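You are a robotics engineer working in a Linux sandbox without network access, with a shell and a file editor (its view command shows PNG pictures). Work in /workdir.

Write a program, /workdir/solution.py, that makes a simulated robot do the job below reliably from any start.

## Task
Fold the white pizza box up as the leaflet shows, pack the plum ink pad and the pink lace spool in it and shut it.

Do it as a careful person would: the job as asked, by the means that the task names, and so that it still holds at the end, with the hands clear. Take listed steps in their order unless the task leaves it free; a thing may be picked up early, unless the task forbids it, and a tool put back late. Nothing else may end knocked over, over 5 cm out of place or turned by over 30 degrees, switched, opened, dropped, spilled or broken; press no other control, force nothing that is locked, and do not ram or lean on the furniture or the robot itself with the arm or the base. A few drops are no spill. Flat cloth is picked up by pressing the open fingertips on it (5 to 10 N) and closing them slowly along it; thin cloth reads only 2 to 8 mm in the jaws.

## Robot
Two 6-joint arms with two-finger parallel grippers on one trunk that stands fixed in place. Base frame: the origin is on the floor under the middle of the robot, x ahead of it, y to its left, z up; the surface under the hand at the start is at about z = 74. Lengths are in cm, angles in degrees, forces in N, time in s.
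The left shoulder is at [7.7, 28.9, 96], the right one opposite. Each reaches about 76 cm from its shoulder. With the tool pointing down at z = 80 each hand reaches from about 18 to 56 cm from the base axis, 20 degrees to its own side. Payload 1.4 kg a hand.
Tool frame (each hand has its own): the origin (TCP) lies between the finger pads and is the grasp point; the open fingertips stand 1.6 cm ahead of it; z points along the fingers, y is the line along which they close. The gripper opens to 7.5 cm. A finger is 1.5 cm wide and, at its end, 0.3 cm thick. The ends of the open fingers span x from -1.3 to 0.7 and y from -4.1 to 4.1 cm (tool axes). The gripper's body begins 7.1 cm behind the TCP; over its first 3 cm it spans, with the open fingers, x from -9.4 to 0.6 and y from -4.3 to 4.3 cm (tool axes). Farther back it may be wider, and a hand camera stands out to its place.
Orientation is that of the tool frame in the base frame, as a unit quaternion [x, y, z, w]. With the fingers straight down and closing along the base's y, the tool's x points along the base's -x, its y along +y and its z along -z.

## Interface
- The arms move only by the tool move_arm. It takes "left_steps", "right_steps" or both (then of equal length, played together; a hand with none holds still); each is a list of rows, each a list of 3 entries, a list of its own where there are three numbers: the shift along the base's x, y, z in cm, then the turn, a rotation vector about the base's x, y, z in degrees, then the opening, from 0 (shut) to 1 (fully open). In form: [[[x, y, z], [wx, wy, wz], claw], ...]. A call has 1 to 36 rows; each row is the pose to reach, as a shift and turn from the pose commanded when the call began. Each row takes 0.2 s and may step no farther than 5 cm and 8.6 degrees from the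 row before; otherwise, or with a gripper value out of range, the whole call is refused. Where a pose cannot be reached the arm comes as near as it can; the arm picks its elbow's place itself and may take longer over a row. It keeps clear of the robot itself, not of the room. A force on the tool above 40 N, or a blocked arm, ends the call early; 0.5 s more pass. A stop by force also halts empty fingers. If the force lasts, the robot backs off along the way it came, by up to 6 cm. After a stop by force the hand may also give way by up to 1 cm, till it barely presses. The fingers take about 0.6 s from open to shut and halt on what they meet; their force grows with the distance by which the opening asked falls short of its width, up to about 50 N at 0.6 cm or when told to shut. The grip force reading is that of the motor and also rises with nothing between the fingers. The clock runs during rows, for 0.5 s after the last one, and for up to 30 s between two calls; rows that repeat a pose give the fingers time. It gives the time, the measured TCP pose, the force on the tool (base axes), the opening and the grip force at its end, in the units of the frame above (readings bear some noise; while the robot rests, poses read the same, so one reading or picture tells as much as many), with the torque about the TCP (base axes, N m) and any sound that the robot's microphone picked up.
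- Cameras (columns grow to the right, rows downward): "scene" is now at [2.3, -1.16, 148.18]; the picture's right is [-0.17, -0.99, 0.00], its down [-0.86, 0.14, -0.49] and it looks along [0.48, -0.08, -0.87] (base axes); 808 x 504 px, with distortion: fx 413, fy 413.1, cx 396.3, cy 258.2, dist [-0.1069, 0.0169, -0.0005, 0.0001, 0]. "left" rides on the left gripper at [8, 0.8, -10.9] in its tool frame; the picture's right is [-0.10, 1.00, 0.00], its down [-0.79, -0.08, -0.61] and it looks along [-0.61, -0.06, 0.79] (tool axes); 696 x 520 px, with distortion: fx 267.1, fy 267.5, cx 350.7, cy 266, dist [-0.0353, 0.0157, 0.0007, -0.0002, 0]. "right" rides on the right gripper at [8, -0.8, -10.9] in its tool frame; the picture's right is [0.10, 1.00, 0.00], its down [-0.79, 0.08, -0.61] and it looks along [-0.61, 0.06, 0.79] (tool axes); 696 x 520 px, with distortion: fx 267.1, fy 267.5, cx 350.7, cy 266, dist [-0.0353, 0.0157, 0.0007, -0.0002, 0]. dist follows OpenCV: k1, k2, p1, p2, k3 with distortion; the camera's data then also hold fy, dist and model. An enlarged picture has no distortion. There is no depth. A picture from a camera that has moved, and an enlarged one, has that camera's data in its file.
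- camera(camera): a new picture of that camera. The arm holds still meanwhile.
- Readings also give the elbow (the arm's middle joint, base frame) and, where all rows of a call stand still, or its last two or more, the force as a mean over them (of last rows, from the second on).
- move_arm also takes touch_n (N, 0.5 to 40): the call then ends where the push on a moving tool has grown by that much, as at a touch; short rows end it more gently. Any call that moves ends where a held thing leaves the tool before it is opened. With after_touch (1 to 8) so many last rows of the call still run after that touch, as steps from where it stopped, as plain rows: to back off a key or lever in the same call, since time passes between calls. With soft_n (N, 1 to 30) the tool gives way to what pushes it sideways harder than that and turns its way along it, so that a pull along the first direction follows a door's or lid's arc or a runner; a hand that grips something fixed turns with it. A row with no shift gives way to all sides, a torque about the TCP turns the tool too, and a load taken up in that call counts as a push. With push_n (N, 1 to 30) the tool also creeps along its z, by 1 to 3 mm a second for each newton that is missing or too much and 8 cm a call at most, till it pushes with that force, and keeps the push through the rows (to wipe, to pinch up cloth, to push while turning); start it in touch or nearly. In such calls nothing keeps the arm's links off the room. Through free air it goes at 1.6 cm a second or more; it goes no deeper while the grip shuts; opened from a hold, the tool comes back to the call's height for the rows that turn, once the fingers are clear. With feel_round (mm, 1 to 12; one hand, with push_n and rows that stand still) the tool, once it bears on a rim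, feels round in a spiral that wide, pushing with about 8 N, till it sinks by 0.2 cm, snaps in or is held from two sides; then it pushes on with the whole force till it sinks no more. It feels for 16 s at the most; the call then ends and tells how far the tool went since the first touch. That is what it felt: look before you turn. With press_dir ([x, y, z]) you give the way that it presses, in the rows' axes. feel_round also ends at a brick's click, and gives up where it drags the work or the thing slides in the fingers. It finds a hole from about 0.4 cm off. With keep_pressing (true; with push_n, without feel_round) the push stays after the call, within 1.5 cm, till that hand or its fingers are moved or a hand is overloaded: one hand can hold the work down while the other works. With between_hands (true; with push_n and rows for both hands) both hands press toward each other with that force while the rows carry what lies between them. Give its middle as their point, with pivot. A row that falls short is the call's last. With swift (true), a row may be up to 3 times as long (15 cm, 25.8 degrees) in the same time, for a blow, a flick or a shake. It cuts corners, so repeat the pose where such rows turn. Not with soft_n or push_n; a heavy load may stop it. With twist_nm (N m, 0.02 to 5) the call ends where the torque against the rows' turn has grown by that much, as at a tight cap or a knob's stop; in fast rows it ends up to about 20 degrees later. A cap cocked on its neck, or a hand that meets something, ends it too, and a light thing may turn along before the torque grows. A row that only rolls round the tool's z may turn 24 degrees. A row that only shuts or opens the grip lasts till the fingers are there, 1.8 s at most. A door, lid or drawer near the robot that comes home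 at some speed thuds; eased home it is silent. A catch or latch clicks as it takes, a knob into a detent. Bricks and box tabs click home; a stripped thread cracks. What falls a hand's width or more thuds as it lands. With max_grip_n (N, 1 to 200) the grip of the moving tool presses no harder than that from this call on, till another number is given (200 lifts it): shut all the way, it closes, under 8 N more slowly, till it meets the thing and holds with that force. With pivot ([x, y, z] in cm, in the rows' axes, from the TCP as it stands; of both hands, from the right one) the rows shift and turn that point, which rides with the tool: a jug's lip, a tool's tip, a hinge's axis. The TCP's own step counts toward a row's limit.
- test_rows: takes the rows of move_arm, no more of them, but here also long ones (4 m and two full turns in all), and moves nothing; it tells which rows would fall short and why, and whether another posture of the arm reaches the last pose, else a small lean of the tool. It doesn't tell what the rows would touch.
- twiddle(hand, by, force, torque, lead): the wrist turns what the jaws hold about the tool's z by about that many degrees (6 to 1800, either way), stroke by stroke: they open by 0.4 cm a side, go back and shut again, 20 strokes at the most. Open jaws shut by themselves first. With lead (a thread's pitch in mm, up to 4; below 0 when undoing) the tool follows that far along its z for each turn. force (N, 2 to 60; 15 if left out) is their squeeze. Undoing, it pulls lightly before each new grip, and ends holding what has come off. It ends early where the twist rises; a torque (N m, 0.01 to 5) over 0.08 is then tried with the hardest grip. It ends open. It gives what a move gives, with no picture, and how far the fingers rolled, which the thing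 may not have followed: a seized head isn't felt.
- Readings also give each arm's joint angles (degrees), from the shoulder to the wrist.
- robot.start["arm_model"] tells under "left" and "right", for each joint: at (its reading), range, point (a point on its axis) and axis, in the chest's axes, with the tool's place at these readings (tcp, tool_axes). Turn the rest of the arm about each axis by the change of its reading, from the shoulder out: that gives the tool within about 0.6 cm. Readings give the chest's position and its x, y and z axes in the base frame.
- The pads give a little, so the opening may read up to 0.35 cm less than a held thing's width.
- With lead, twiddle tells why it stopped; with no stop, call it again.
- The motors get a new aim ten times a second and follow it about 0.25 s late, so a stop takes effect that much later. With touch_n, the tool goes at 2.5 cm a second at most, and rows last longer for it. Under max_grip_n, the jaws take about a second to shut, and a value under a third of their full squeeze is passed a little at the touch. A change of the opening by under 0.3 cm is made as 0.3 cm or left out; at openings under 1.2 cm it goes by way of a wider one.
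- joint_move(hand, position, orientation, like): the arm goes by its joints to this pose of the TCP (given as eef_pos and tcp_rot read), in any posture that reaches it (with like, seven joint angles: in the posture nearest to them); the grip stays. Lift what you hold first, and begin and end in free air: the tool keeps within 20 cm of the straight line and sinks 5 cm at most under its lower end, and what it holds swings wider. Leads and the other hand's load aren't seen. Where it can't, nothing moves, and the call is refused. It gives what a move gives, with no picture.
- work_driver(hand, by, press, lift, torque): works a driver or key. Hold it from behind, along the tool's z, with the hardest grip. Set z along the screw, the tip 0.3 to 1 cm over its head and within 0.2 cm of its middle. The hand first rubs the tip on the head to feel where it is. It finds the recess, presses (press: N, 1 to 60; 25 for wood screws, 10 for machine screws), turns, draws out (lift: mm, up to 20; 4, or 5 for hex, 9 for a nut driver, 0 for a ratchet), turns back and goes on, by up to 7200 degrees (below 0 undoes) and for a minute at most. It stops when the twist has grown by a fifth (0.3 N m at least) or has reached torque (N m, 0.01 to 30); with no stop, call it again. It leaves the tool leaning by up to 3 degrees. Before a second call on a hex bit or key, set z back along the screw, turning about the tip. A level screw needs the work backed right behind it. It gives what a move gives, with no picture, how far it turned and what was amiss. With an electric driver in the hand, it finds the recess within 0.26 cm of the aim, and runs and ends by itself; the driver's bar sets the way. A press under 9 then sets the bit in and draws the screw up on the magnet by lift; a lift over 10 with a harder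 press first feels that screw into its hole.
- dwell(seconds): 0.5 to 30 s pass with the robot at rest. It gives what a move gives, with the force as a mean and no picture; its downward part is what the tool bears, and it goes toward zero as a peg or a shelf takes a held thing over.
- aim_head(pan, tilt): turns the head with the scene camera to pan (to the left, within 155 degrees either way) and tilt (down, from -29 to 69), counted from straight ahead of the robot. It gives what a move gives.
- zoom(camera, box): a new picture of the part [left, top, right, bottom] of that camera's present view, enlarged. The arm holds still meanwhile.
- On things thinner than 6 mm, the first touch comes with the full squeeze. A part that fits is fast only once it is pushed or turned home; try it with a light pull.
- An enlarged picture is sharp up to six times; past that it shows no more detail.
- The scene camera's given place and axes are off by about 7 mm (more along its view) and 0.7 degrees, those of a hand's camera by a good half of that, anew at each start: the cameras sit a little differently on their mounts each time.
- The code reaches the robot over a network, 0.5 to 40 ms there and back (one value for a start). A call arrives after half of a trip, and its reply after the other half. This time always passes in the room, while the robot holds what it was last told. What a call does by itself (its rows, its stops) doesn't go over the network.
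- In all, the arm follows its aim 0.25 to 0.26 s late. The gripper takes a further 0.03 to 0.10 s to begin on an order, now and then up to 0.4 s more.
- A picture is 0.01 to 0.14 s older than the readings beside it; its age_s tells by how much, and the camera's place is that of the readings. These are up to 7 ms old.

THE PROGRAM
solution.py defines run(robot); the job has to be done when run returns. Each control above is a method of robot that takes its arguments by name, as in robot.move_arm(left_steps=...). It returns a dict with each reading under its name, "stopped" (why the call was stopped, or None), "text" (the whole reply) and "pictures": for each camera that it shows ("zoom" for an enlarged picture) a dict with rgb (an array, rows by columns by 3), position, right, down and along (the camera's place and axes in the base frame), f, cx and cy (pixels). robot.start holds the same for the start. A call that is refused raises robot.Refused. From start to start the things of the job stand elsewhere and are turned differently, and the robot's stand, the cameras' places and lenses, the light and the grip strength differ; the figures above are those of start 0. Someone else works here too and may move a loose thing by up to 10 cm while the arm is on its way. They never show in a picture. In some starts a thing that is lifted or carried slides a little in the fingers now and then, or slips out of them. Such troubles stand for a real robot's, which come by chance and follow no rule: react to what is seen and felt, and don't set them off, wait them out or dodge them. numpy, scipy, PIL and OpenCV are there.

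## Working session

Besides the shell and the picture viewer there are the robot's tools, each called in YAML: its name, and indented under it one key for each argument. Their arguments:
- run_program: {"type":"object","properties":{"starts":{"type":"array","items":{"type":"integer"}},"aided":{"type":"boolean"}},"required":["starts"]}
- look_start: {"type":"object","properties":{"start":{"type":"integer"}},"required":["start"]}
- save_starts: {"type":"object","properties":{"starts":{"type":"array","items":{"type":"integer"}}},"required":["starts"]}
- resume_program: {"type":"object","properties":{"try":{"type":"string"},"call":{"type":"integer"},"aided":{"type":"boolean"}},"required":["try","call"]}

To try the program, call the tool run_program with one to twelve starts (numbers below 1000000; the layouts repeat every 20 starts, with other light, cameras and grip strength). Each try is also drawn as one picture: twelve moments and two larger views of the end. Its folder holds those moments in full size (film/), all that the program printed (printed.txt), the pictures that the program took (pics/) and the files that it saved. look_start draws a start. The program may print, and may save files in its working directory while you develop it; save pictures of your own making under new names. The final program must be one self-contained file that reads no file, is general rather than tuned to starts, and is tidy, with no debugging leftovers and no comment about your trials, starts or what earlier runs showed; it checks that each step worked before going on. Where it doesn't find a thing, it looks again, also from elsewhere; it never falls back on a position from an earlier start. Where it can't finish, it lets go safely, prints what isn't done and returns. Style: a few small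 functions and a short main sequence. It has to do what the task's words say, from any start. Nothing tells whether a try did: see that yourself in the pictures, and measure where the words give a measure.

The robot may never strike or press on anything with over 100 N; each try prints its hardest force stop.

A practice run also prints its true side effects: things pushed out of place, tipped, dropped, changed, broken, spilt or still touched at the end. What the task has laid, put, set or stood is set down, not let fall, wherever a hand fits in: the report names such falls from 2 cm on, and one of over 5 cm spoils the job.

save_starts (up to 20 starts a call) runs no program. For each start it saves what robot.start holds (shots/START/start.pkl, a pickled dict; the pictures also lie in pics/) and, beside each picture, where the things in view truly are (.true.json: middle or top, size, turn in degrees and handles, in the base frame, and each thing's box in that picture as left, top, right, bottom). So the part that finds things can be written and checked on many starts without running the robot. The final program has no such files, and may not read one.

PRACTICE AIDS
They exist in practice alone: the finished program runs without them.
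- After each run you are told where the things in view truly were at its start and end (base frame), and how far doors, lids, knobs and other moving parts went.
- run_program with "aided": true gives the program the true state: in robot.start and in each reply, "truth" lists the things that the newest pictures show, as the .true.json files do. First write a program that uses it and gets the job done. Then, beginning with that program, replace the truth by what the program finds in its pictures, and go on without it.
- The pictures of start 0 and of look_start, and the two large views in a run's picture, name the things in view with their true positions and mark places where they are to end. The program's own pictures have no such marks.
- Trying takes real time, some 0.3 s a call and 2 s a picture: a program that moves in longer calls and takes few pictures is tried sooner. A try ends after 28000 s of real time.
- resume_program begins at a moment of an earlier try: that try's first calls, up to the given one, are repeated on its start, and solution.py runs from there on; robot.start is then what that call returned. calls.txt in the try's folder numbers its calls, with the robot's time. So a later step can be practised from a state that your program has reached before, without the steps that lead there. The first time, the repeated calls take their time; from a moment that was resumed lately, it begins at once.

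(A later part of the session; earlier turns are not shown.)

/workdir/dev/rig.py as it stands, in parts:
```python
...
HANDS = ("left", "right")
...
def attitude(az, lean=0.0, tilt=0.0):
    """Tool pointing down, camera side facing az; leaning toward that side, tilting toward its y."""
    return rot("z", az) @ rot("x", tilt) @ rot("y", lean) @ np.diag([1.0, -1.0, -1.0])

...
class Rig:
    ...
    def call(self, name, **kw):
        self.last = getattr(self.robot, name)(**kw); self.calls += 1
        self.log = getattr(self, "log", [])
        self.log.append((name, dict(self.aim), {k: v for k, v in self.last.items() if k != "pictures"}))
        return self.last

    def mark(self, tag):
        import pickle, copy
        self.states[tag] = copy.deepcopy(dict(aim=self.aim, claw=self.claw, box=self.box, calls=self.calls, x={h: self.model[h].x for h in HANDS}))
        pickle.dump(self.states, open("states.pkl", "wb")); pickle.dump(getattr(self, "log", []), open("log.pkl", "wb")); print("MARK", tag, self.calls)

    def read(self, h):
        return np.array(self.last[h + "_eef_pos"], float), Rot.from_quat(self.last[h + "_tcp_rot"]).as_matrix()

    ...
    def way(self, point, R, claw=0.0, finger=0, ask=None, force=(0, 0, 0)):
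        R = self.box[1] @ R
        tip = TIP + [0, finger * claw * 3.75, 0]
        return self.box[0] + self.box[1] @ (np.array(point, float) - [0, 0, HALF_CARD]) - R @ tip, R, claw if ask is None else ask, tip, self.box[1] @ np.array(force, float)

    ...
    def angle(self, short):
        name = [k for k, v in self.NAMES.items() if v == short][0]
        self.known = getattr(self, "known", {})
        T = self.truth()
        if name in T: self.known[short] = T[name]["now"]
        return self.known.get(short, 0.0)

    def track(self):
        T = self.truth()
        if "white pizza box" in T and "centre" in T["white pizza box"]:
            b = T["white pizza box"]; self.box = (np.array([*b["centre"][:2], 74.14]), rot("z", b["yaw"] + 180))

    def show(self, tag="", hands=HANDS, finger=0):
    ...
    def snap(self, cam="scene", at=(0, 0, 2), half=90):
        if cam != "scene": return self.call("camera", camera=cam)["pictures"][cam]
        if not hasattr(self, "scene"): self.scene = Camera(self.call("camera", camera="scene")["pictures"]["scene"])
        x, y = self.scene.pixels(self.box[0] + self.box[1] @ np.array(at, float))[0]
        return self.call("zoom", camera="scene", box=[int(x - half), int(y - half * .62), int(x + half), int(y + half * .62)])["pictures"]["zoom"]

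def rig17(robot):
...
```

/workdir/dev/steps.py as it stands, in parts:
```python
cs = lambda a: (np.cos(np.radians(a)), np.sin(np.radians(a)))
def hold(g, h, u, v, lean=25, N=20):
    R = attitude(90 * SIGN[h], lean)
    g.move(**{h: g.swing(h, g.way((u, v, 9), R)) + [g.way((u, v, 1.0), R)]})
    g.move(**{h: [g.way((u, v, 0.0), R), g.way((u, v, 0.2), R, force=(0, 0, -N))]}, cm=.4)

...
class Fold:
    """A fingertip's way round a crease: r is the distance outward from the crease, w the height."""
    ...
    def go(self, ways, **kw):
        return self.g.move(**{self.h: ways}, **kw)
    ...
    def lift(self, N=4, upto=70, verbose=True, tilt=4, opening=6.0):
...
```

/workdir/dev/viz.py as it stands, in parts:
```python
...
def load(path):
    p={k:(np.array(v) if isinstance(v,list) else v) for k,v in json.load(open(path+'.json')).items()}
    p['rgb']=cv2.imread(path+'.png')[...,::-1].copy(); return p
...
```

View /workdir/start0/pics/000_scene.png

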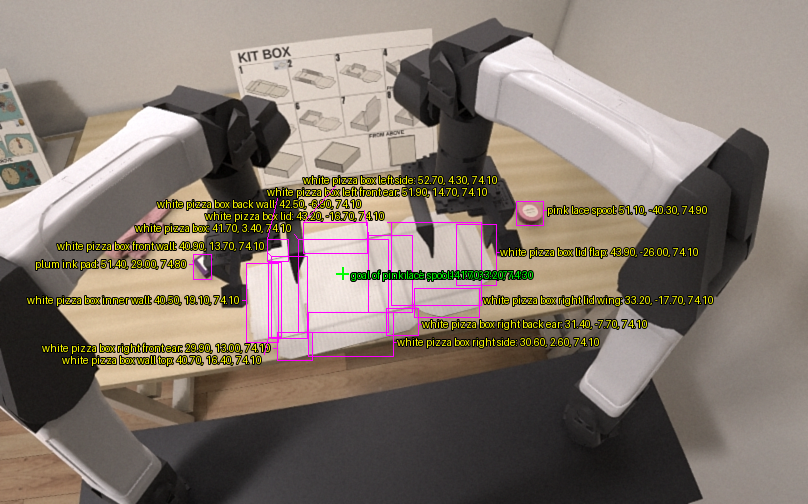

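```bash
cd /workdir; cat dev/kin.py dev/boxm.py dev/cal.py dev/viz.py dev/wd.py
```

```text
import numpy as np
from scipy.spatial.transform import Rotation as Rot
DOWN = np.diag([-1.0, 1.0, -1.0])
SIGN = {"left": 1, "right": -1}
LIMITS = np.array([[-148, 173], [-88, 118], [2, 175], [-88, 88], [2, 178], [-118, 118]], float)
WRIST_TO_TCP = np.array([4.4, 0.0, 16.63])

def rot(axis, deg):
    axis = np.eye(3)["xyz".index(axis)] if isinstance(axis, str) else np.asarray(axis, float)
    return Rot.from_rotvec(axis / np.linalg.norm(axis) * np.radians(deg)).as_matrix()

def unit(v):
    return np.asarray(v, float) / np.linalg.norm(v)

def frame(z, y):
    z = unit(z); y = unit(np.asarray(y, float) - np.dot(y, z) * z)
    return np.column_stack([np.cross(y, z), y, z])

def links(hand, q):
    s = SIGN[hand]
    Rb = rot("z", -s * q[0])
    sh = np.array([6, 30 * s, 96.0]) + Rb @ [2, 0, 0]
    el = sh + Rb @ rot("y", q[1]) @ [0, 0, 26.4]
    wr = el + Rb @ rot("y", q[1] + q[2] - 90) @ [24.5, 0, 6.0]
    Rp = Rb @ rot("y", q[1] + q[2] + q[3] - 180)
    w = wr + Rp @ [0, 0, -7.4]
    R = Rp @ rot("x", s * (q[4] - 90)) @ rot("z", s * q[5]) @ DOWN
    return sh, el, wr, w, w + R @ WRIST_TO_TCP, R

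def ik(hand, p, R):
    s = SIGN[hand]
    w = np.asarray(p, float) - R @ WRIST_TO_TCP - [6, 30 * s, 96]
    psi = np.degrees(np.arctan2(w[1], w[0]))
    pitch, a, b = Rot.from_matrix(rot("z", -psi) @ R @ DOWN).as_euler("YXZ", degrees=True)
    r = np.hypot(w[0], w[1]) - 2 + 7.4 * np.sin(np.radians(pitch))
    z = w[2] + 7.4 * np.cos(np.radians(pitch))
    l1, l2, d = 26.4, np.hypot(24.5, 6), np.hypot(r, z)
    if not abs(l1 - l2) + 1 < d < l1 + l2 - 0.3:
        return None
    q2 = np.degrees(np.arctan2(r, z) - np.arccos((l1**2 + d**2 - l2**2) / (2 * l1 * d)))
    q3 = 180 - np.degrees(np.arccos((l1**2 + l2**2 - d**2) / (2 * l1 * l2))) + np.degrees(np.arctan2(6, 24.5))
    return np.array([-s * psi, q2, q3, pitch + 180 - q2 - q3, 90 + s * a, s * b])

def margin(hand, p, R):
    q = ik(hand, p, R)
    return -99.0 if q is None else float(np.minimum(q - LIMITS[:, 0], LIMITS[:, 1] - q).min())
def mirrored(half):
    return half + [(-u, v) for u, v in half[::-1]]

def blank():
    """Panels of the flat blank: name -> (parent, point on the crease, crease axis, outline)."""
    U, V = np.array([1.0, 0, 0]), np.array([0, 1.0, 0])
    parts = {
        "base": (None, (0, 0), U, mirrored([(8.65, -7.9), (8.65, 7.9)])),
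        "front": ("base", (0, 7.9), U, mirrored([(8.75, 7.9), (8.75, 12.72)])),
        "top": ("front", (0, 12.72), U, mirrored([(8.38, 12.72), (8.35, 13.4)])),
        "inner": ("top", (0, 13.4), U, mirrored([(8.35, 13.4), (8.08, 17.95), (6.5, 17.95), (6.3, 18.25), (3.2, 18.25), (3.0, 17.95)])),
        "back": ("base", (0, -7.9), -U, mirrored([(8.65, -12.7), (8.65, -7.9)])),
        "lid": ("back", (0, -12.7), -U, mirrored([(8.22, -27.47), (8.22, -12.7)])),
        "flap": ("lid", (0, -27.5), -U, mirrored([(6.55, -31.38), (7.7, -27.5)])),
    }
    for s, tag in ((1, "far"), (-1, "near")):
        def side(points):
            return [(s * u, v) for u, v in points][::s]
        parts[tag] = ("base", (s * 8.65, 0), -s * V, side([(8.65, -7.58), (13.45, -7.58), (13.45, 7.58), (8.65, 7.58)]))
        parts[tag + " front ear"] = (tag, (0, 7.58), U, side([(8.95, 7.58), (13.25, 7.58), (13.25, 11.6), (12.3, 13.53), (8.95, 13.53)]))
        parts[tag + " back ear"] = (tag, (0, -7.58), -U, side([(8.95, -13.03), (12.27, -13.03), (13.25, -11.1), (13.25, -7.58), (8.95, -7.58)]))
        parts[tag + " wing"] = ("lid", (s * 8.2, 0), -s * V, side([(8.22, -26.62), (12.15, -25.2), (12.15, -17.6), (11.0, -15.4), (9.8, -14.0), (8.9, -13.4), (8.22, -13.3)]))
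    return parts

PANELS = blank()
HALF_CARD = 0.14

def placed(angles):
    """Rotation and shift of each panel in the box frame, for the given crease angles."""
    out = {}
    for name, (parent, point, axis, _) in PANELS.items():
        if parent is None:
            out[name] = (np.eye(3), np.zeros(3))
            continue
        R, p = rot(axis, angles.get(name, 0.0)), np.array([*point, 0.0])
        Rp, tp = out[parent]
        out[name] = (Rp @ R, Rp @ (p - R @ p) + tp)
    return out
import cv2
from scipy.ndimage import map_coordinates
from scipy.optimize import least_squares
TIP = np.array([0.62, 0.0, 1.52])

def turn(vector):
    return Rot.from_rotvec(np.array(vector, float), degrees=True).as_matrix()

def turn_of(R):
    return Rot.from_matrix(R).as_rotvec(degrees=True)

class Camera:
    def __init__(self, picture):
        self.rgb = picture["rgb"]
        self.p = np.array(picture["position"], float)
        self.R = Rot.from_matrix(np.column_stack([picture[k] for k in ("right", "down", "along")])).as_matrix()
        self.f = np.array([picture["f"], picture.get("fy", picture["f"])], float)
        self.c = np.array([picture["cx"], picture["cy"]], float)
        self.dist = np.array(picture.get("dist", np.zeros(5)), float)

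    def at(self, p, R):
        other = Camera.__new__(Camera)
        other.__dict__.update(self.__dict__, p=p, R=R)
        return other

    def nudged(self, x, centre):
        R = turn(x[3:])
        return self.at(centre + R @ (self.p - centre) + x[:3], R @ self.R)

    def pixels(self, points):
        d = (np.atleast_2d(points) - self.p) @ self.R
        xy = d[:, :2] / np.maximum(d[:, 2:], 1e-3)
        r2 = np.minimum((xy**2).sum(1, keepdims=True), 4.0)
        k1, k2, p1, p2 = self.dist[:4]
        skew = 2 * xy[:, :1] * xy[:, 1:] * [p1, p2] + (r2 + 2 * xy**2) * [p2, p1]
        return self.c + self.f * (xy * (1 + k1 * r2 + k2 * r2**2) + skew)

    def rays(self, pixels):
        K = np.array([[self.f[0], 0, self.c[0]], [0, self.f[1], self.c[1]], [0, 0, 1]])
        xy = cv2.undistortPoints(np.array(pixels, float).reshape(-1, 1, 2), K, self.dist).reshape(-1, 2)
        return np.column_stack([xy, np.ones(len(xy))]) @ self.R.T

    def on_level(self, pixels, z):
        d = self.rays(pixels)
        return self.p + d * ((z - self.p[2]) / d[:, 2:])

def sample(image, pixels):
    return map_coordinates(image, [pixels[..., 1], pixels[..., 0]], order=1, cval=np.nan)

def flat_outline():
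    polygons = [np.array(panel[3], np.float32) for panel in PANELS.values()]
    points, normals = [], []
    for polygon in polygons:
        for a, b in zip(polygon, np.roll(polygon, -1, 0)):
            count = int(np.linalg.norm(b - a) / 0.5)
            n = unit([(b - a)[1], (a - b)[0]])
            for t in (np.arange(count) + 0.5) / max(count, 1):
                x = a + (b - a) * t
                if count > 1 and all(cv2.pointPolygonTest(other, tuple(map(float, x + n * d)), False) < 0 for other in polygons for d in (0.15, 0.5, 0.9)):
                    points.append([*x, HALF_CARD])
                    normals.append([*n, 0])
    return np.array(points), np.array(normals)

OUTLINE, OUTWARD = flat_outline()

def fit_flat(cam, centre, box, ranges, cm, deg):
    """Moves the camera about centre till the flat blank's outline lies on the picture's edges."""
    X, N = OUTLINE @ box[1].T + box[0], OUTWARD @ box[1].T
    image = cv2.GaussianBlur(cam.rgb.astype(np.float32), (0, 0), 0.8)
    blue, whiteness = image[..., 2], 900 * image[..., 2] / (image.sum(2) + 1)
    dark = cv2.dilate((image.max(2) < 0.3 * np.percentile(image, 90)).astype(np.float32), np.ones((5, 5)))
    x, prior = np.zeros(6), np.repeat([1 / cm, 1 / deg], 3)
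    for reach in ranges:
        now = cam.nudged(x, centre)
        at = now.pixels(X)
        along = now.pixels(X + 0.05 * np.cross([0, 0, 1], N)) - at
        n = along[:, ::-1] * [1, -1] / (np.linalg.norm(along, axis=1, keepdims=True) + 1e-9)
        n *= np.sign(((now.pixels(X + 0.05 * N) - at) * n).sum(1))[:, None]
        line = at[:, None] + n[:, None] * np.arange(-reach, reach + 0.1, 0.25)[None, :, None]
        source, gap = (whiteness, 2) if reach > 4 else (blue, 1)
        step = np.nan_to_num(sample(source, line - gap * n[:, None]) - sample(source, line + gap * n[:, None]))
        step[sample(dark, line) > 0] = 0
        ok = (step.max(1) > 10) & ((X - now.p) @ now.R[:, 2] > 0.45 * np.linalg.norm(X - now.p, axis=1))
        found = line[np.arange(len(X)), step.argmax(1)][ok]
        miss = lambda y: ((cam.nudged(y, centre).pixels(X[ok]) - found) * n[ok]).sum(1)
        scale = max(0.5, reach / 4)
        for _ in range(4):
            r = miss(x)
            J = np.column_stack([(miss(x + 1e-3 * e) - r) / 1e-3 for e in np.eye(6)])
            w = 1 / (1 + (r / scale) ** 2) / (4 * scale) ** 2
            info = J.T @ (J * w[:, None])
            x = x - np.linalg.solve(info + np.diag(prior**2), J.T @ (w * r) + prior**2 * x)
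    return cam.nudged(x, centre), info, int((abs(miss(x)) < 1).sum())

class ArmModel:
    """Where the tool and its camera truly are, for a pose as the motors read it."""
    MEAN = np.r_[np.zeros(11), 0.25, 0.55, 0.9, -0.5, np.zeros(6)]
    SPREAD = np.r_[2.0, 2.0, 2.0, 0.7, 1.2, 2.0, 2.0, 2.0, 4.0, 3.0, 3.0, 0.15, 0.2, 0.2, 0.3, 0.35, 0.35, 0.35, 0.4, 0.4, 0.4]

    def __init__(self, hand):
        self.hand, self.x = hand, self.MEAN.copy()

    def bent(self, q, x):
        wrist = -np.sin(np.radians(q[1] + q[2] + q[3] - 180))
        elbow = 0.7 * np.cos(np.radians(q[1] + q[2] - 104)) + 0.3 * wrist
        sag = x[11:15] * [np.sin(np.radians(q[1])) + elbow, elbow, wrist, np.sin(np.radians(q[4] - 90))]
        p, R = links(self.hand, q + x[5:11] + np.r_[0, sag, 0])[4:]
        foot, lean = np.array([6, 30 * SIGN[self.hand], 92.0]), turn([x[3], x[4], 0])
        return foot + x[:3] + lean @ (p - foot), lean @ R

    def true(self, p, R):
        return self.bent(ik(self.hand, p, R), self.x)

    def order(self, p, R):
        """The pose to command so that the tool truly gets to p, R."""
        aim_p, aim_R = np.array(p, float), R
        for _ in range(4):
            got_p, got_R = self.true(aim_p, aim_R)
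            aim_p, aim_R = aim_p + p - got_p, R @ got_R.T @ aim_R
        return aim_p, aim_R

    def mounted(self, cam, read, tool, x):
        p, R = read[1].T @ (cam.p - read[0]) + x[15:18], turn(x[18:]) @ read[1].T @ cam.R
        return cam.at(tool[0] + tool[1] @ p, tool[1] @ R)

    def camera(self, cam, read):
        return self.mounted(cam, read, self.true(*read), self.x)

    def learn(self, tips, views):
        def residuals(z):
            x = self.MEAN + z * self.SPREAD
            out = [z]
            for cam, read, corners, pixels in tips:
                out.append((self.mounted(cam, read, (np.zeros(3), np.eye(3)), x).pixels(corners) - pixels).ravel() / 0.5)
            for cam, read, q, seen, centre, root in views:
                now = self.mounted(cam, read, self.bent(q, x), x)
                R = now.R @ seen.R.T
                out.append(root @ np.r_[now.p - centre - R @ (seen.p - centre), turn_of(R)])
            return np.concatenate(out)
        result = least_squares(residuals, (self.x - self.MEAN) / self.SPREAD, loss="soft_l1", f_scale=2.5, max_nfev=6)
        self.x = self.MEAN + result.x * self.SPREAD
        return result.fun

def finger_corners(cam, read, width):
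    """The two fingertips' corners in the tool frame and in the hand camera's picture."""
    corners = TIP + np.outer([-1, 1], [0, width / 2 + 0.12, 0])
    pixels = []
    for x, y in (cam.pixels(read[0] + corners @ read[1].T) - 20).astype(int):
        grey = cv2.resize(cam.rgb[y:y + 48, x:x + 40].astype(np.float32).mean(2), None, fx=6, fy=6, interpolation=cv2.INTER_CUBIC)
        _, labels = cv2.connectedComponents((grey < (np.percentile(grey, 3) + np.median(grey[:40])) / 2).astype(np.uint8))
        rows, columns = np.nonzero(labels == np.bincount(labels[-1], minlength=2)[1:].argmax() + 1)
        pixels.append([x + (columns[rows < rows.min() + 15].mean() + 0.5) / 6 - 0.5, y + rows.min() / 6 - 0.5])
    return corners, np.array(pixels)

def view_of_blank(model, cam, read, box, ranges, cm, deg):
    centre = model.true(*read)[0]
    seen, info, hits = fit_flat(model.camera(cam, read), centre, box, ranges, cm, deg)
    spread = np.linalg.inv(info + 1e-3 * np.eye(6)) + np.diag(np.repeat([0.08, 0.12], 3) ** 2)
    return (cam, read, ik(model.hand, *read), seen, centre, np.linalg.cholesky(np.linalg.inv(spread)).T), hits
import json,cv2,numpy as np,pickle,sys
sys.path.insert(0,'/workdir/dev')
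from kin import *
np.set_printoptions(precision=2,suppress=True,linewidth=200)
def load(path):
    p={k:(np.array(v) if isinstance(v,list) else v) for k,v in json.load(open(path+'.json')).items()}
    p['rgb']=cv2.imread(path+'.png')[...,::-1].copy(); return p
def project(p, X):
    d = np.atleast_2d(X) - p['position']
    x, y = d @ p['right'] / (d @ p['along']), d @ p['down'] / (d @ p['along'])
    if 'dist' in p:
        r2 = x*x+y*y; k = 1+p['dist'][0]*r2+p['dist'][1]*r2*r2; x, y = x*k, y*k
    return np.c_[p['cx']+p['f']*x, p['cy']+p.get('fy',p['f'])*y]
def sheet(paths,out='/tmp/a.png',cols=3,w=530):
    ims=[cv2.imread(p) if isinstance(p,str) else p[...,::-1] for p in paths]
    ims=[cv2.resize(i,(w,int(w*i.shape[0]/i.shape[1])),interpolation=cv2.INTER_AREA) for i in ims]
    h=max(i.shape[0] for i in ims); rows=(len(ims)+cols-1)//cols
    S=np.zeros((rows*h,cols*w,3),np.uint8)
    for k,i in enumerate(ims):
        S[k//cols*h:k//cols*h+i.shape[0],k%cols*w:(k%cols+1)*w]=i
        if isinstance(paths[k],str): cv2.putText(S,paths[k].split('/')[-1][:-4],(k%cols*w+3,k//cols*h+14),0,.45,(0,0,255),1)
    cv2.imwrite(out,S)
import resource
resource.setrlimit(resource.RLIMIT_CPU, (600, 600))
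```

```bash
cd /workdir; cat dev/e9.py; echo -----; cat dev/e10.py; echo ----; cat runs/016_start17/printed.txt | cut -c1-170 | head -40; python3 -c "
import json
t=json.load(open('shots/17/pics/'+[f for f in __import__('os').listdir('shots/17/pics') if 'scene' in f and 'true' in f][0]))
t=t['things'] if isinstance(t,dict) else t
for x in t[:5]: print(x)
"
```

```text
def run(robot):
    g = rig17(robot); g.track()
    RL = attitude(180, 15, 5)
    W = lambda v, w, R=RL, c=.6: g.way((10.7, v, w), R, c, 1)
    cs = lambda a: (np.cos(np.radians(a)), np.sin(np.radians(a)))
    g.move(left=[W(15, 4), W(15, 1.2)])
    arc = lambda a, d: W(7.58 + 5.95 * cs(a)[0] - d, 5.95 * cs(a)[1] - 0.8)
    g.move(left=[arc(19, 1.2)] + [arc(a, 1.2) for a in (30, 45, 60)] + [arc(75, .6)], cm=.5); g.show("arc 75", ["left"], 1)
    g.move(left=[W(14.5, 4)]); g.show("back", [])
    g.move(left=[W(14.5, 3.5), arc(g.angle("fFe"), 1), W(7.0, 4.9)], cm=.7); g.show("to 90", ["left"], 1)
    g.move(left=[W(13.5, 4)]); g.show("back", [])
    g.move(left=[W(4.7, 4.2)], cm=1); g.show("to 120", ["left"], 1)
    g.move(left=[W(12.5, 4)]); g.show("back", [])
    g.move(left=[W(4.7, 4.2)], cm=1); g.call("dwell", seconds=8); g.show("to 120, 8 s", ["left"], 1)
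    g.move(left=[W(12.5, 4)]); g.show("back", [])
    g.mark("ear"); g.track()
    R2 = attitude(90, 25, 0)
    P = lambda u, w: g.way((u, 7.0, w), R2, 1, 1)
    g.move(left=[W(12.5, 9), P(15, 9), P(15, 2.6), P(14, 2.6)]); g.show("ready", ["left"], 1)
    for k, u in enumerate((13, 12, 11, 10, 9, 8, 7, 6)):
        g.move(left=[P(u, 2.6 + .25 * k)] * 3, cm=.5); g.show(f"push {u}", ["left"], 1)
    g.snap(half=70, at=(10, 5, 2))
    for u in (8, 10, 12, 15):
        g.move(left=[P(u, 4.3)] * 3, cm=.5); g.show(f"ease {u}", ["left"], 1)
-----
def run(robot):
    g = rig17(robot)
    RL, RR = attitude(90, 25, 5), attitude(-90, 30)
    W = lambda u, w, R=RL, c=.6: g.way((u, 3, w), R, c, 1)
    cs = lambda a: (np.cos(np.radians(a)), np.sin(np.radians(a)))
    g.move(left=g.swing("left", W(15, 8)) + [W(15, 1.5)], right=[g.way((-4, -4, 8), RR), g.way((-4, -4, 1.5), RR)])
    g.move(right=[g.way((-4, -4, -0.7), RR)], left=[W(13.9, -0.3)], cm=.4); g.show("hold", HANDS, 1)
    g.mark("held")
    g.move(left=[W(12.8, -0.3), W(11.6, -0.65)], cm=.2); g.show(f"in", ["left"], 1)
    g.call("zoom", camera="left", box=[330, 180, 480, 290])
    arc = lambda a, d=1.85, low=0.4: W(8.65 + 4.8 * cs(a)[0] - d, 4.8 * cs(a)[1] - low)
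    for a in (6, 12, 18, 25, 35, 50, 65):
        g.move(left=[arc(a)], cm=.3); g.show(f"arc {a}", ["left"], 1)
        if a in (12, 25): g.call("zoom", camera="left", box=[330, 180, 480, 290])
    g.move(left=[W(14.5, 5)]); g.show("back", HANDS)
    g.mark("lifted")
    for d in ((2, 0), (0, 2), (-2, 0), (0, -2)):
        g.move(right=[g.way((-4 + d[0], -4 + d[1], -0.7), RR)], left=[g.way((3 + d[0], 24 + d[1], 3), RL), g.way((3 + d[0], 24 + d[1], -0.6), RL)] if d == (2, 0) else [g.way((3 + d[0], 24 + d[1], -0.6), RL)], cm=1.5)
    g.mark("end")
----
arc 75#18 L[10.78 8.81 4.83] e[0.1 0.3 -0.2] F[-2 2 -2] w4.5 g0 box[0. 0. -0.] -2 t0 fFe=76
back#19 box[0. 0. -0.] -2 t0 fFe=36
to 90#20 L[10.72 7.26 4.95] e[0. 0.2 0. ] F[-6 3 1] w4.5 g0 box[0.1 0.1 -0. ] -2 t0 fFe=93
back#21 box[0.1 0.1 -0. ] -2 t0 fFe=44
to 120#22 L[10.81 5.03 4.36] e[0.1 0.3 0.1] F[-4 4 0] w4.5 g0 box[0.1 0.1 -0. ] -2 t0 fFe=121
back#23 box[0.1 0.1 -0. ] -2 t0 fFe=60
to 120, 8 s#25 L[10.69 4.87 4.28] e[-0. 0.2 0.1] F[-3 1 0] w4.5 g0 box[0.1 0.1 -0. ] -2 t0 fFe=124
back#26 box[0.1 0.2 -0. ] -2 t0 fFe=73
MARK ear 26
ready#27 L[13.89 7.15 2.3 ] e[-0.1 0.2 -0.3] F[7 -1 -1] w7.5 g0 box[0. 0. -0.] -2 t0 fFe=73
push 13#28 L[12.92 7.12 2.39] e[-0.1 0.1 -0.2] F[4 -1 -2] w7.5 g0 box[0. 0. -0.] -2 t0 fFe=73
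push 12#29 L[11.85 7. 2.69] e[-0.1 0. -0.2] F[2 1 -2] w7.5 g0 box[0. 0. -0.] -2 t0 fFe=73
push 11#30 L[10.82 6.92 2.92] e[-0.2 -0.1 -0.2] F[4 0 -1] w7.5 g0 box[0. 0. -0.] -2 t0 fFe=73
push 10#31 L[9.9 6.96 3.25] e[-0.1 -0. -0.1] F[5 -1 0] w7.5 g0 box[0. 0. -0.] -2 t0 fFe=73
push 9#32 L[8.82 6.97 3.54] e[-0.2 -0. -0.1] F[4 1 -1] w7.5 g0 box[0. 0. -0.] -2 t0 fFe=73
push 8#33 L[7.88 6.98 3.74] e[-0.1 -0. -0.1] F[4 0 -2] w7.5 g0 box[0. 0. -0.] -2 t0 fFe=73
push 7#34 L[6.94 6.92 3.9 ] e[-0. -0. -0.2] F[4 -1 -1] w7.5 g0 box[0. 0. -0.] -2 t0 fFe=73
push 6#35 L[5.93 7.01 4.24] e[-0.1 0. -0.1] F[4 0 -1] w7.5 g0 box[0. 0. -0.] -2 t0 fFe=73
ease 8#38 L[7.9 7.04 4.45] e[-0.1 0.1 0.1] F[-4 1 0] w7.5 g0 box[0. 0. -0.] -2 t0 fFe=73
ease 10#39 L[10.1 7. 4.41] e[0.1 -0. 0.1] F[-4 0 1] w7.5 g0 box[-0. 0.1 -0. ] -2 t0 fFe=73
ease 12#40 L[11.98 6.88 4.36] e[-0. -0.1 0.1] F[-4 0 1] w7.5 g0 box[-0. 0.1 -0. ] -2 t0 fFe=73
ease 15#41 L[15.1 7.13 4.4 ] e[0.1 0.1 0.1] F[-5 1 2] w7.5 g0 box[-0. 0.1 -0. ] -2 t0 fFe=73
{'name': 'white pizza box', 'centre': [36.2, 5.1, 74.1], 'size': [17.3, 15.8, 0.3], 'yaw': 178.0, 'tilt': 0, 'foot_top_z': [74.0, 74.3], 'box': [326, 230, 423, 325]}
{'name': 'plum ink pad', 'centre': [47.3, 34.3, 74.8], 'size': [7.0, 5.0, 1.7], 'yaw': -69.0, 'tilt': 0, 'foot_top_z': [74.0, 75.7], 'box': [208, 203, 249, 233]}
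{'name': 'white pizza box inside', 'top': [36.2, 4.9, 74.3], 'size': [14.6, 12.1], 'yaw': 178.0}
{'name': 'pink lace spool', 'centre': [47.8, -30.7, 74.9], 'size': [5.4, 5.4, 1.8], 'yaw': -83.0, 'tilt': 0, 'foot_top_z': [74.0, 75.8], 'box': [552, 209, 583, 239]}
{'name': 'white pizza box wall top', 'centre': [36.7, 18.2, 74.1], 'moves': 'turns', 'axis': [1.0, -0.04, 0.0], 'pivot': [36.7, 17.8, 74.1], 'now': -0.0, 'shut_open': [90.0, 0.0], 'box': [295, 229, 314, 315]}
```

```bash
cd /workdir; cat > dev/e14.py <<'EOF'
def run(robot):
    g = rig17(robot)
    hold(g, "right", 2, -3, lean=18, N=18); g.track(); g.show("held", ["right"])
    f = Fold(g, "left", (11.0, 7.58), (0, 1), 5.95, 180, 15, "fFe")
    f.lift(N=2.5, verbose=False)
    g.mark("ear70")
    def at(theta, lean, claw, r=(2.6, 2.8), F=0):
        c, s = cs(theta)
        u, w = r[0] * c - r[1] * s, r[0] * s + r[1] * c
        n = np.hypot(u, w)
        return g.way((8.65 + u, 7.58, w + .14), attitude(180, lean), claw, force=(-F * w / n, 0, F * u / n))
    f.go([f.way(1.0, 4.9, 2.5, 0)], cm=.5); f.show("80")
    f.go([at(0, 5, 2.0 / 7.5)], cm=.6); f.show("around")
    f.go([at(0, 5, 0)] * 5, max_grip_n=15); f.show("gripped")
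    g.mark("gripped")
    for th in (8, 16, 30, 45, 60, 75, 88, 92):
        f.go([at(th, 5 + th * .42, 0, F=min(4, th / 3))], cm=.5, deg=3); g.show(f"roll {th}", HANDS)
    g.snap(half=70, at=(8, 5, 2))
    g.mark("up")
    for dwell in (0, 20, 30, 30, 30):
        if dwell: g.call("dwell", seconds=dwell)
        g.show(f"held {dwell}", ["left"])
        f.go([at(92, 43, .5)] * 6); g.show("open", ["left"])
        th = g.angle("far")
        f.go([at(th, 5 + th * .42, .5)] * 2 + [at(th, 5 + th * .42, 0)] * 6, cm=.6, deg=4); g.show("regrip", ["left"])
        f.go([at(a, 5 + a * .42, 0, F=4) for a in np.linspace(th, 92, 5)], cm=.6, deg=4)
    g.mark("end")
EOF
timeout 120 python3 dev/mk.py e14.py 006_start17 ready
```

```text
resume call 4
dry ok, rows 364 worst margins {'left': (13.0, [-16.0, 10.0, 107.0, 64.0, 66.0, -105.0]), 'right': (29.5, [8.0, 10.0, 109.0, 58.0, 66.0, -78.0])}
```

resume_program:
  try: "006_start17"
  call: 4
  aided: true

```text
start 17: the program crashed; ended at 45 s after 23 calls; force stops 0; side effects: kit box is still touched; picture: runs/021_start17/film.png
truly, at the start (base frame, cm): white pizza box middle [36.2, 5.1, 74.1], turned 178.0 degrees; plum ink pad middle [47.3, 34.3, 74.8], turned -69.0 degrees; white pizza box inside top [36.2, 4.9, 74.3], turned 178.0 degrees; pink lace spool middle [47.8, -30.7, 74.9], turned -83.0 degrees; white pizza box wall top middle [36.7, 18.2, 74.1], turned to -0.0 degrees (shut 90.0, open 0.0); white pizza box front wall middle [36.6, 15.4, 74.1], turned to -0.0 degrees (shut 90.0, open 0.0); white pizza box inner wall middle [36.8, 20.9, 74.1], turned to 0.0 degrees (shut 90.0, open 0.0); white pizza box lid middle [35.5, -15.0, 74.1], turned to 0.0 degrees (shut 90.0, open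 0.0); white pizza box back wall middle [35.8, -5.2, 74.1], turned to -0.0 degrees (shut 90.0, open 0.0); white pizza box right lid wing middle [25.4, -14.9, 74.1], turned to 0.0 degrees (shut 90.0, open 0.0); white pizza box right back ear middle [24.8, -4.8, 74.1], turned to 0.0 degrees (shut 90.0, open 0.0); white pizza box right front ear middle [25.5, 16.0, 74.1], turned to -0.0 degrees (shut 90.0, open 0.0); white pizza box left front ear middle [47.6, 15.2, 74.1], turned to -0.0 degrees (shut 90.0, open 0.0); white pizza box lid flap middle [35.1, -24.3, 74.1], turned to 0.0 degrees (shut 90.0, open 0.0); white pizza box left lid wing middle [45.5, -15.7, 74.1], turned to 0.0 degrees (shut 90.0, open 0.0); white pizza box left back ear middle [46.9, -5.6, 74.1], turned to 0.0 degrees (shut 90.0, open 0.0)
truly, at the end (base frame, cm): white pizza box middle [36.2, 5.0, 74.1], turned 177.0 degrees; plum ink pad middle [47.3, 34.3, 74.8], turned -69.0 degrees; white pizza box inside top [36.2, 4.8, 74.3], turned 177.0 degrees; pink lace spool middle [47.8, -30.7, 74.9], turned -83.0 degrees; white pizza box left front ear middle [47.7, 14.6, 75.6], turned to 28.9 degrees (shut 90.0, open 0.0); white pizza box back wall middle [35.7, -5.3, 74.2], turned to 0.0 degrees (shut 90.0, open 0.0); white pizza box front wall middle [36.7, 15.3, 74.2], turned to 0.0 degrees (shut 90.0, open 0.0); white pizza box wall top middle [36.8, 18.0, 74.2], turned to 0.0 degrees (shut 90.0, open 0.0); white pizza box left side middle [47.2, 4.5, 74.1], turned to 0.0 degrees (shut 90.0, open 0.0); white pizza box inner wall middle [36.9, 20.7, 74.2], turned to 0.0 degrees (shut 90.0, open 0.0); white pizza box left back ear middle [46.7, -5.8, 74.2], turned to 0.0 degrees (shut 90.0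, open 0.0); white pizza box right side middle [25.1, 5.5, 74.2], turned to 0.0 degrees (shut 90.0, open 0.0); white pizza box right back ear middle [24.7, -4.8, 74.2], turned to 0.0 degrees (shut 90.0, open 0.0); white pizza box lid middle [35.2, -15.1, 74.2], turned to -0.0 degrees (shut 90.0, open 0.0); white pizza box right front ear middle [25.7, 16.0, 74.2], turned to 0.1 degrees (shut 90.0, open 0.0); white pizza box left lid wing middle [45.3, -15.9, 74.2], turned to 0.0 degrees (shut 90.0, open 0.0)
truly, parts that move: white pizza box wall top turns from 90 (shut) to 0 (open) degrees: -0 at the start, -0 to -0 on the way, 0 at the end; white pizza box front wall turns from 90 (shut) to 0 (open) degrees: -0 at the start, -0 to -0 on the way, 0 at the end; white pizza box inner wall turns from 90 (shut) to 0 (open) degrees: 0 at the start, 0 to 0 on the way, 0 at the end; white pizza box lid turns from 90 (shut) to 0 (open) degrees: 0 at the start, 0 to 0 on the way, -0 at the end; white pizza box back wall turns from 90 (shut) to 0 (open) degrees: -0 at the start, -0 to -0 on the way, 0 at the end; white pizza box right lid wing turns from 90 (shut) to 0 (open) degrees: 0 at the start, 0 to 0 on the way, 0 at the end; white pizza box right back ear turns from 90 (shut) to 0 (open) degrees: 0 at the start, 0 to 0 on the way, 0 at the end; white pizza box right front ear turns from 90 (shut) to 0 (open) degrees: -0 at the start, -0 to 0.1 on the way, 0.1 at the end
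0.5 cm and 2.0 degrees)']
roll 45#21 L[6.28 8.18 3.3 ] e[0. 0. 0.] F[4 -1 -1] w0.0 g0 R[1.52 -3.64 -0.46] e[1.3 1.7 1.6] F[-1 1 28] w0.0 g43 box[0. -0.1 -0. ] -3 t0 fFe=29
STOPPED None ['left hand out of reach, approached as far as the arm can: row 1 (row 1: the arm would meet the other arm; short by 0.5 cm and 2.0 degrees)']
roll 60#22 L[6.29 8.15 3.31] e[0. 0. 0.] F[1 0 -1] w0.0 g0 R[1.52 -3.64 -0.46] e[1.3 1.7 1.6] F[-1 -1 28] w0.0 g44 box[0. -0.1 -0. ] -3 t0 fFe=29
STOPPED None ['left hand out of reach, approached as far as the arm can: row 1 (row 1: the arm would meet the other arm; short by 0.5 cm and 2.0 degrees)']
roll 75#23 L[6.3 8.15 3.32] e[0. 0. 0.] F[1 1 -2] w0.0 g0 R[1.52 -3.64 -0.46] e[1.3 1.7 1.6] F[0 -1 28] w0.0 g44 box[0. -0.1 -0. ] -3 t0 fFe=29
STOPPED None ['left hand out of reach, approached as far as the arm can: row 1 (row 1: the arm would meet the other arm; short by 0.4 cm and 2.0 degrees)']
roll 88#24 L[6.3 8.14 3.32] e[0. 0. 0.] F[1 1 -2] w0.0 g0 R[1.52 -3.64 -0.46] e[1.3 1.7 1.6] F[0 -1 27] w0.0 g44 box[0. -0.1 -0. ] -3 t0 fFe=29
STOPPED None ['left hand out of reach, approached as far as the arm can: row 1 (row 1: the arm would meet the other arm; short by 0.4 cm and 2.0 degrees)']
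roll 92#25 L[6.31 8.14 3.32] e[0. 0. 0.] F[1 0 -1] w0.0 g0 R[1.52 -3.64 -0.46] e[1.3 1.7 1.6] F[-1 0 28] w0.0 g43 box[0. -0.1 -0. ] -3 t0 fFe=29
MARK up 27
Traceback (most recent call last):
  File "solution.py", line 476, in run
    g.show(f"held {dwell}", ["left"])
    ~~~~~~^^^^^^^^^^^^^^^^^^^^^^^^^^^
  File "solution.py", line 367, in show
    s += " %s%s e%s F%s w%.1f g%.0f" % (h[0].upper(), np.round(self.tip(h, finger), 2), np.round(self.box[1].T @ (self.read(h)[0] - self.aim[h][0]), 1), np.round(self.box[1].T @ self.last[h + "_wrist_force"]).astype(int), self.last[h + "_width"], self.last[h + "_grip_force"])
                                                               ~~~~~~~~^^^^^^^^^^^
  File "solution.py", line 295, in tip
    p, R = self.model[h].true(*self.read(h))
                               ~~~~~~~~~^^^
  File "solution.py", line 291, in read
    return np.array(self.last[h + "_eef_pos"], float), Rot.from_quat(self.last[h + "_tcp_rot"]).as_matrix()
                    ~~~~~~~~~^^^^^^^^^^^^^^^^
KeyError: 'left_eef_pos'
```

```bash
cd /workdir; cut -c1-190 runs/021_start17/printed.txt | head -18; cat runs/021_start17/calls.txt | cut -c1-100 | tail -8; ls runs/021_start17/pics runs/021_start17/film
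```

```text
held#6 R[1.54 -3.54 -0.46] e[1.3 1.8 1.6] F[-1 -1 27] w0.0 g44 box[0. 0. -0.] -2 t0 
in#13 L[11.03 13.21 0.01] e[0. 0.7 -0. ] F[-2 1 4] w6.0 g1 box[0. 0. -0.] -2 t0 
arc 70#14 L[10.98 10.69 4.96] e[-0.1 1.2 -0.2] F[-1 6 2] w2.5 g2 box[0. 0. -0.] -2 t0 fFe=54
MARK ear70 14
80#15 L[10.96 9.92 5.33] e[-0. 1.3 0.2] F[-6 7 6] w2.5 g3 box[0. 0. -0.] -2 t0 fFe=62
around#16 L[11.11 11.67 3.52] e[-0.2 2.9 0.2] F[-5 10 6] w2.1 g4 box[0. 0. -0.] -2 t0 fFe=37
gripped#17 L[11.16 7.8 3.03] e[-0.1 0.2 0.1] F[-4 3 2] w0.0 g0 box[0. -0.1 -0. ] -3 t0 fFe=29
MARK gripped 17
roll 8#18 L[9.31 7.85 3.18] e[-0.1 0.1 -0.2] F[4 -2 -1] w0.0 g0 R[1.52 -3.64 -0.46] e[1.3 1.7 1.6] F[0 0 27] w0.0 g44 box[0. -0.1 -0. ] -3 t0 fFe=29
roll 16#19 L[7.87 8. 3.42] e[-0.1 0.1 -0.2] F[6 -2 -2] w0.0 g0 R[1.52 -3.64 -0.46] e[1.3 1.7 1.6] F[1 -1 28] w0.0 g44 box[0. -0.1 -0. ] -3 t0 fFe=29
roll 30#20 L[6.8 8.15 3.45] e[-0. 0.1 -0.1] F[5 -2 -1] w0.0 g0 R[1.52 -3.64 -0.46] e[1.3 1.7 1.6] F[0 0 27] w0.0 g44 box[0. -0.1 -0. ] -3 t0 fFe=29
STOPPED None ['left hand out of reach, approached as far as the arm can: row 2 (row 2: the arm would meet the other arm; short by 0.5 cm and 2.0 degrees)']
roll 45#21 L[6.28 8.18 3.3 ] e[0. 0. 0.] F[4 -1 -1] w0.0 g0 R[1.52 -3.64 -0.46] e[1.3 1.7 1.6] F[-1 1 28] w0.0 g43 box[0. -0.1 -0. ] -3 t0 fFe=29
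STOPPED None ['left hand out of reach, approached as far as the arm can: row 1 (row 1: the arm would meet the other arm; short by 0.5 cm and 2.0 degrees)']
roll 60#22 L[6.29 8.15 3.31] e[0. 0. 0.] F[1 0 -1] w0.0 g0 R[1.52 -3.64 -0.46] e[1.3 1.7 1.6] F[-1 -1 28] w0.0 g44 box[0. -0.1 -0. ] -3 t0 fFe=29
STOPPED None ['left hand out of reach, approached as far as the arm can: row 1 (row 1: the arm would meet the other arm; short by 0.5 cm and 2.0 degrees)']
roll 75#23 L[6.3 8.15 3.32] e[0. 0. 0.] F[1 1 -2] w0.0 g0 R[1.52 -3.64 -0.46] e[1.3 1.7 1.6] F[0 -1 28] w0.0 g44 box[0. -0.1 -0. ] -3 t0 fFe=29
STOPPED None ['left hand out of reach, approached as far as the arm can: row 1 (row 1: the arm would meet the other arm; short by 0.4 cm and 2.0 degrees)']
20 41.2 s move_arm
21 42.1 s move_arm
22 42.8 s move_arm
23 43.6 s move_arm
24 44.3 s move_arm
25 45.0 s move_arm
26 45.0 s camera
27 45.1 s zoom
runs/021_start17/film:
00_0s.png
01_6s.png
02_11s.png
03_11s.png
04_21s.png
05_26s.png
06_32s.png
07_38s.png
08_43s.png
09_43s.png
10_45s.png
11_45s.png

runs/021_start17/pics:
005_zoom.json
005_zoom.png
033_scene.json
033_scene.png
034_zoom.json
034_zoom.png
```

```bash
cd /workdir; cat > dev/e14.py <<'EOF'
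def run(robot):
    g = rig17(robot)
    hold(g, "right", 2, -6.5, lean=25, N=16); g.track(); g.show("held", ["right"])
    f = Fold(g, "left", (11.0, 7.58), (0, 1), 5.95, 180, 15, "fFe")
    f.lift(N=2.5, verbose=False, upto=40)
    f.go([f.way(7.2, 4.2, 4.5)]); f.show("released")
    a0 = g.angle("fFe")
    arc = lambda a, d=.8: f.way(5.95 * cs(a)[0] + .14, 5.95 * cs(a)[1] - d, 4.5, 3, N=.8)
    f.go([f.way(7.2, 5.95 * cs(a0)[1] - .8, 4.5)] + [arc(a) for a in (a0, 30, 45, 60, 75)] + [arc(88, 1.5), arc(88, 3)], cm=.6); f.show("88")
    def at(theta, lean, claw, r=(2.6, 2.8), F=0):
        c, s = cs(theta)
        u, w = r[0] * c - r[1] * s, r[0] * s + r[1] * c
        n = np.hypot(u, w)
        return g.way((8.65 + u, 7.58, w + .14), attitude(180, lean), claw, force=(-F * w / n, 0, F * u / n))
    f.go([at(0, 5, 2 / 7.5), at(0, 5, 1 / 7.5)] + [at(0, 5, 0)] * 5, max_grip_n=15, cm=1); f.show("gripped")
    g.mark("gripped")
    for th in (8, 16, 30, 45, 60, 75, 88, 92):
        f.go([at(th, 5 + th * .42, 0, F=min(4, th / 3))], cm=.5, deg=3); g.show(f"roll {th}", ["left"])
    g.mark("up")
    if g.angle("far") < 45: return
    for dwell in (0, 20, 30, 30):
        if dwell: g.call("dwell", seconds=dwell)
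        g.show(f"held {dwell}", ["left"])
        f.go([at(92, 43, .5)] * 6); g.show("open", ["left"])
        th = g.angle("far")
        f.go([at(th, 5 + th * .42, .5)] * 2 + [at(th, 5 + th * .42, 0)] * 6, cm=.6, deg=4); g.show("regrip", ["left"])
        f.go([at(a, 5 + a * .42, 0, F=4) for a in np.linspace(th, 92, 5)], cm=.6, deg=4)
    g.mark("end")
EOF
python3 - <<'EOF'
import re
s=open('/workdir/dev/rig.py').read()
s=s.replace('''        self.last = getattr(self.robot, name)(**kw); self.calls += 1
''','''        reply = getattr(self.robot, name)(**kw); self.calls += 1
        self.last = {**self.last, **reply}
''')
open('/workdir/dev/rig.py','w').write(s)
EOF
timeout 120 python3 dev/mk.py e14.py 006_start17 ready
```

```text
resume call 4
dry ok, rows 157 worst margins {'left': (13.0, [-16.0, 10.0, 107.0, 64.0, 66.0, -105.0]), 'right': (31.0, [8.0, 9.0, 110.0, 57.0, 65.0, -78.0])}
```

resume_program:
  try: "006_start17"
  call: 4
  aided: true

```text
start 17: the program ran to its end; ended at 51 s after 21 calls; force stops 0; side effects: kit box is still touched; kit box left front ear is still touched; picture: runs/022_start17/film.png
truly, at the start (base frame, cm): white pizza box middle [36.2, 5.1, 74.1], turned 178.0 degrees; plum ink pad middle [47.3, 34.3, 74.8], turned -69.0 degrees; white pizza box inside top [36.2, 4.9, 74.3], turned 178.0 degrees; pink lace spool middle [47.8, -30.7, 74.9], turned -83.0 degrees; white pizza box wall top middle [36.7, 18.2, 74.1], turned to -0.0 degrees (shut 90.0, open 0.0); white pizza box front wall middle [36.6, 15.4, 74.1], turned to -0.0 degrees (shut 90.0, open 0.0); white pizza box inner wall middle [36.8, 20.9, 74.1], turned to 0.0 degrees (shut 90.0, open 0.0); white pizza box lid middle [35.5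, -15.0, 74.1], turned to 0.0 degrees (shut 90.0, open 0.0); white pizza box back wall middle [35.8, -5.2, 74.1], turned to -0.0 degrees (shut 90.0, open 0.0); white pizza box right lid wing middle [25.4, -14.9, 74.1], turned to 0.0 degrees (shut 90.0, open 0.0); white pizza box right back ear middle [24.8, -4.8, 74.1], turned to 0.0 degrees (shut 90.0, open 0.0); white pizza box right front ear middle [25.5, 16.0, 74.1], turned to -0.0 degrees (shut 90.0, open 0.0); white pizza box left front ear middle [47.6, 15.2, 74.1], turned to -0.0 degrees (shut 90.0, open 0.0); white pizza box lid flap middle [35.1, -24.3, 74.1], turned to 0.0 degrees (shut 90.0, open 0.0); white pizza box left lid wing middle [45.5, -15.7, 74.1], turned to 0.0 degrees (shut 90.0, open 0.0); white pizza box left back ear middle [46.9, -5.6, 74.1], turned to 0.0 degrees (shut 90.0, open 0.0)
truly, at the end (base frame, cm): white pizza box middle [35.3, 5.1, 74.1], turned -178.0 degrees; plum ink pad middle [47.3, 34.3, 74.8], turned -69.0 degrees; white pizza box inside top [35.3, 4.9, 74.3], turned -178.0 degrees; pink lace spool middle [47.8, -30.7, 74.9], turned -83.0 degrees; white pizza box left front ear middle [43.4, 13.0, 77.9], turned to 89.6 degrees (shut 90.0, open 0.0); white pizza box back wall middle [35.7, -5.3, 74.1], turned to 0.0 degrees (shut 90.0, open 0.0); white pizza box left side middle [45.7, 5.5, 75.8], turned to 42.5 degrees (shut 90.0, open 0.0); white pizza box left back ear middle [46.1, -4.8, 75.8], turned to 0.3 degrees (shut 90.0, open 0.0); white pizza box front wall middle [34.9, 15.4, 74.2], turned to -0.0 degrees (shut 90.0, open 0.0); white pizza box wall top middle [34.8, 18.1, 74.2], turned to -0.0 degrees (shut 90.0, open 0.0); white pizza box inner wall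 middle [34.7, 20.8, 74.2], turned to -0.0 degrees (shut 90.0, open 0.0); white pizza box right back ear middle [24.7, -5.6, 74.2], turned to 1.2 degrees (shut 90.0, open 0.0); white pizza box lid middle [36.1, -15.1, 74.2], turned to -0.0 degrees (shut 90.0, open 0.0); white pizza box right side middle [24.2, 4.6, 74.2], turned to 0.1 degrees (shut 90.0, open 0.0); white pizza box left lid wing middle [46.1, -15.0, 74.2], turned to 0.0 degrees (shut 90.0, open 0.0); white pizza box right lid wing middle [26.1, -15.8, 74.2], turned to -0.0 degrees (shut 90.0, open 0.0)
truly, parts that move: white pizza box wall top turns from 90 (shut) to 0 (open) degrees: -0 at the start, -0 to -0 on the way, -0 at the end; white pizza box front wall turns from 90 (shut) to 0 (open) degrees: -0 at the start, -0 to -0 on the way, -0 at the end; white pizza box inner wall turns from 90 (shut) to 0 (open) degrees: 0 at the start, 0 to 0 on the way, -0 at the end; white pizza box lid turns from 90 (shut) to 0 (open) degrees: 0 at the start, 0 to 0 on the way, -0 at the end; white pizza box back wall turns from 90 (shut) to 0 (open) degrees: -0 at the start, -0 to 1.2 on the way, 0 at the end; white pizza box right lid wing turns from 90 (shut) to 0 (open) degrees: 0 at the start, 0 to 0 on the way, -0 at the end; white pizza box right back ear turns from 90 (shut) to 0 (open) degrees: 0 at the start, 0 to 1.2 on the way, 1.2 at the end; white pizza box right front ear turns from 90 (shut) to 0 (open) degrees: -0 at the start, -0 to -0 on the way, -0 at the end
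held#6 R[1.42 -6.92 -0.32] e[1.5 2.3 1.6] F[0 -1 27] w0.0 g44 box[0. 0. -0.] -2 t0 
in#13 L[10.97 13.23 0.04] e[-0. 0.7 0. ] F[-1 2 4] w6.0 g1 box[0. 0. -0.] -2 t0 
arc 70#14 L[10.99 12.12 3.65] e[-0.2 0.8 -0.3] F[-1 2 -2] w4.6 g1 box[0. 0. -0.] -2 t0 fFe=35
released#15 L[11.12 14.6 4.17] e[0.1 -0.2 -0. ] F[4 -1 -1] w4.6 g0 box[0. 0. -0.] -2 t0 fFe=12
88#16 L[11.07 7.66 3.09] e[-0. 0.1 0.1] F[0 2 2] w4.6 g0 box[0. 0. -0.] -2 t0 fFe=86
gripped#17 L[11.19 7.66 2.93] e[-0.1 -0.1 -0. ] F[-6 1 0] w0.2 g20 box[0. 0. 0.1] -2 t0 fFe=90
MARK gripped 17
roll 8#18 L[10.66 7.41 3.11] e[1.2 -0.3 -0.1] F[7 -2 0] w0.2 g17 box[0. 0. -0.] -2 t0 far=4 fFe=90
roll 16#19 L[10.28 7.42 3.39] e[2.2 -0.4 0.1] F[10 -2 -4] w0.2 g17 box[0. 0. 0.1] -2 t1 far=8 fFe=89 nBe=1 back=0
roll 30#20 L[9.5 7.58 3.72] e[2.5 -0.4 0.5] F[9 0 -4] w0.2 g17 box[-0.2 -0. 0.2] -1 t1 far=14 fFe=88 nBe=1 back=1
roll 45#21 L[8.54 7.76 3.66] e[2.7 -0.3 0.8] F[11 0 -3] w0.3 g18 box[-0.6 -0. 0.2] 1 t1 far=20 fFe=89 nBe=1 back=1
roll 60#22 L[7.66 7.88 3.51] e[2.9 -0.4 1.2] F[10 0 -3] w0.3 g18 box[-0.9 -0. 0.1] 2 t0 far=27 fFe=90 nBe=1
roll 75#23 L[7.05 7.88 3.4 ] e[3. -0.5 1.8] F[8 1 4] w0.3 g18 box[-0.9 -0. -0. ] 2 t0 far=34 fFe=90 nBe=1
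roll 88#24 L[6.62 7.82 3.24] e[3. -0.6 2.4] F[2 3 10] w0.3 g17 box[-0.9 -0. -0. ] 2 t0 far=41 fFe=90 nBe=1
roll 92#25 L[6.54 7.83 3.24] e[3. -0.6 2.6] F[3 1 12] w0.3 g18 box[-0.9 -0. -0. ] 2 t0 far=42 fFe=90 nBe=1
MARK up 25
```

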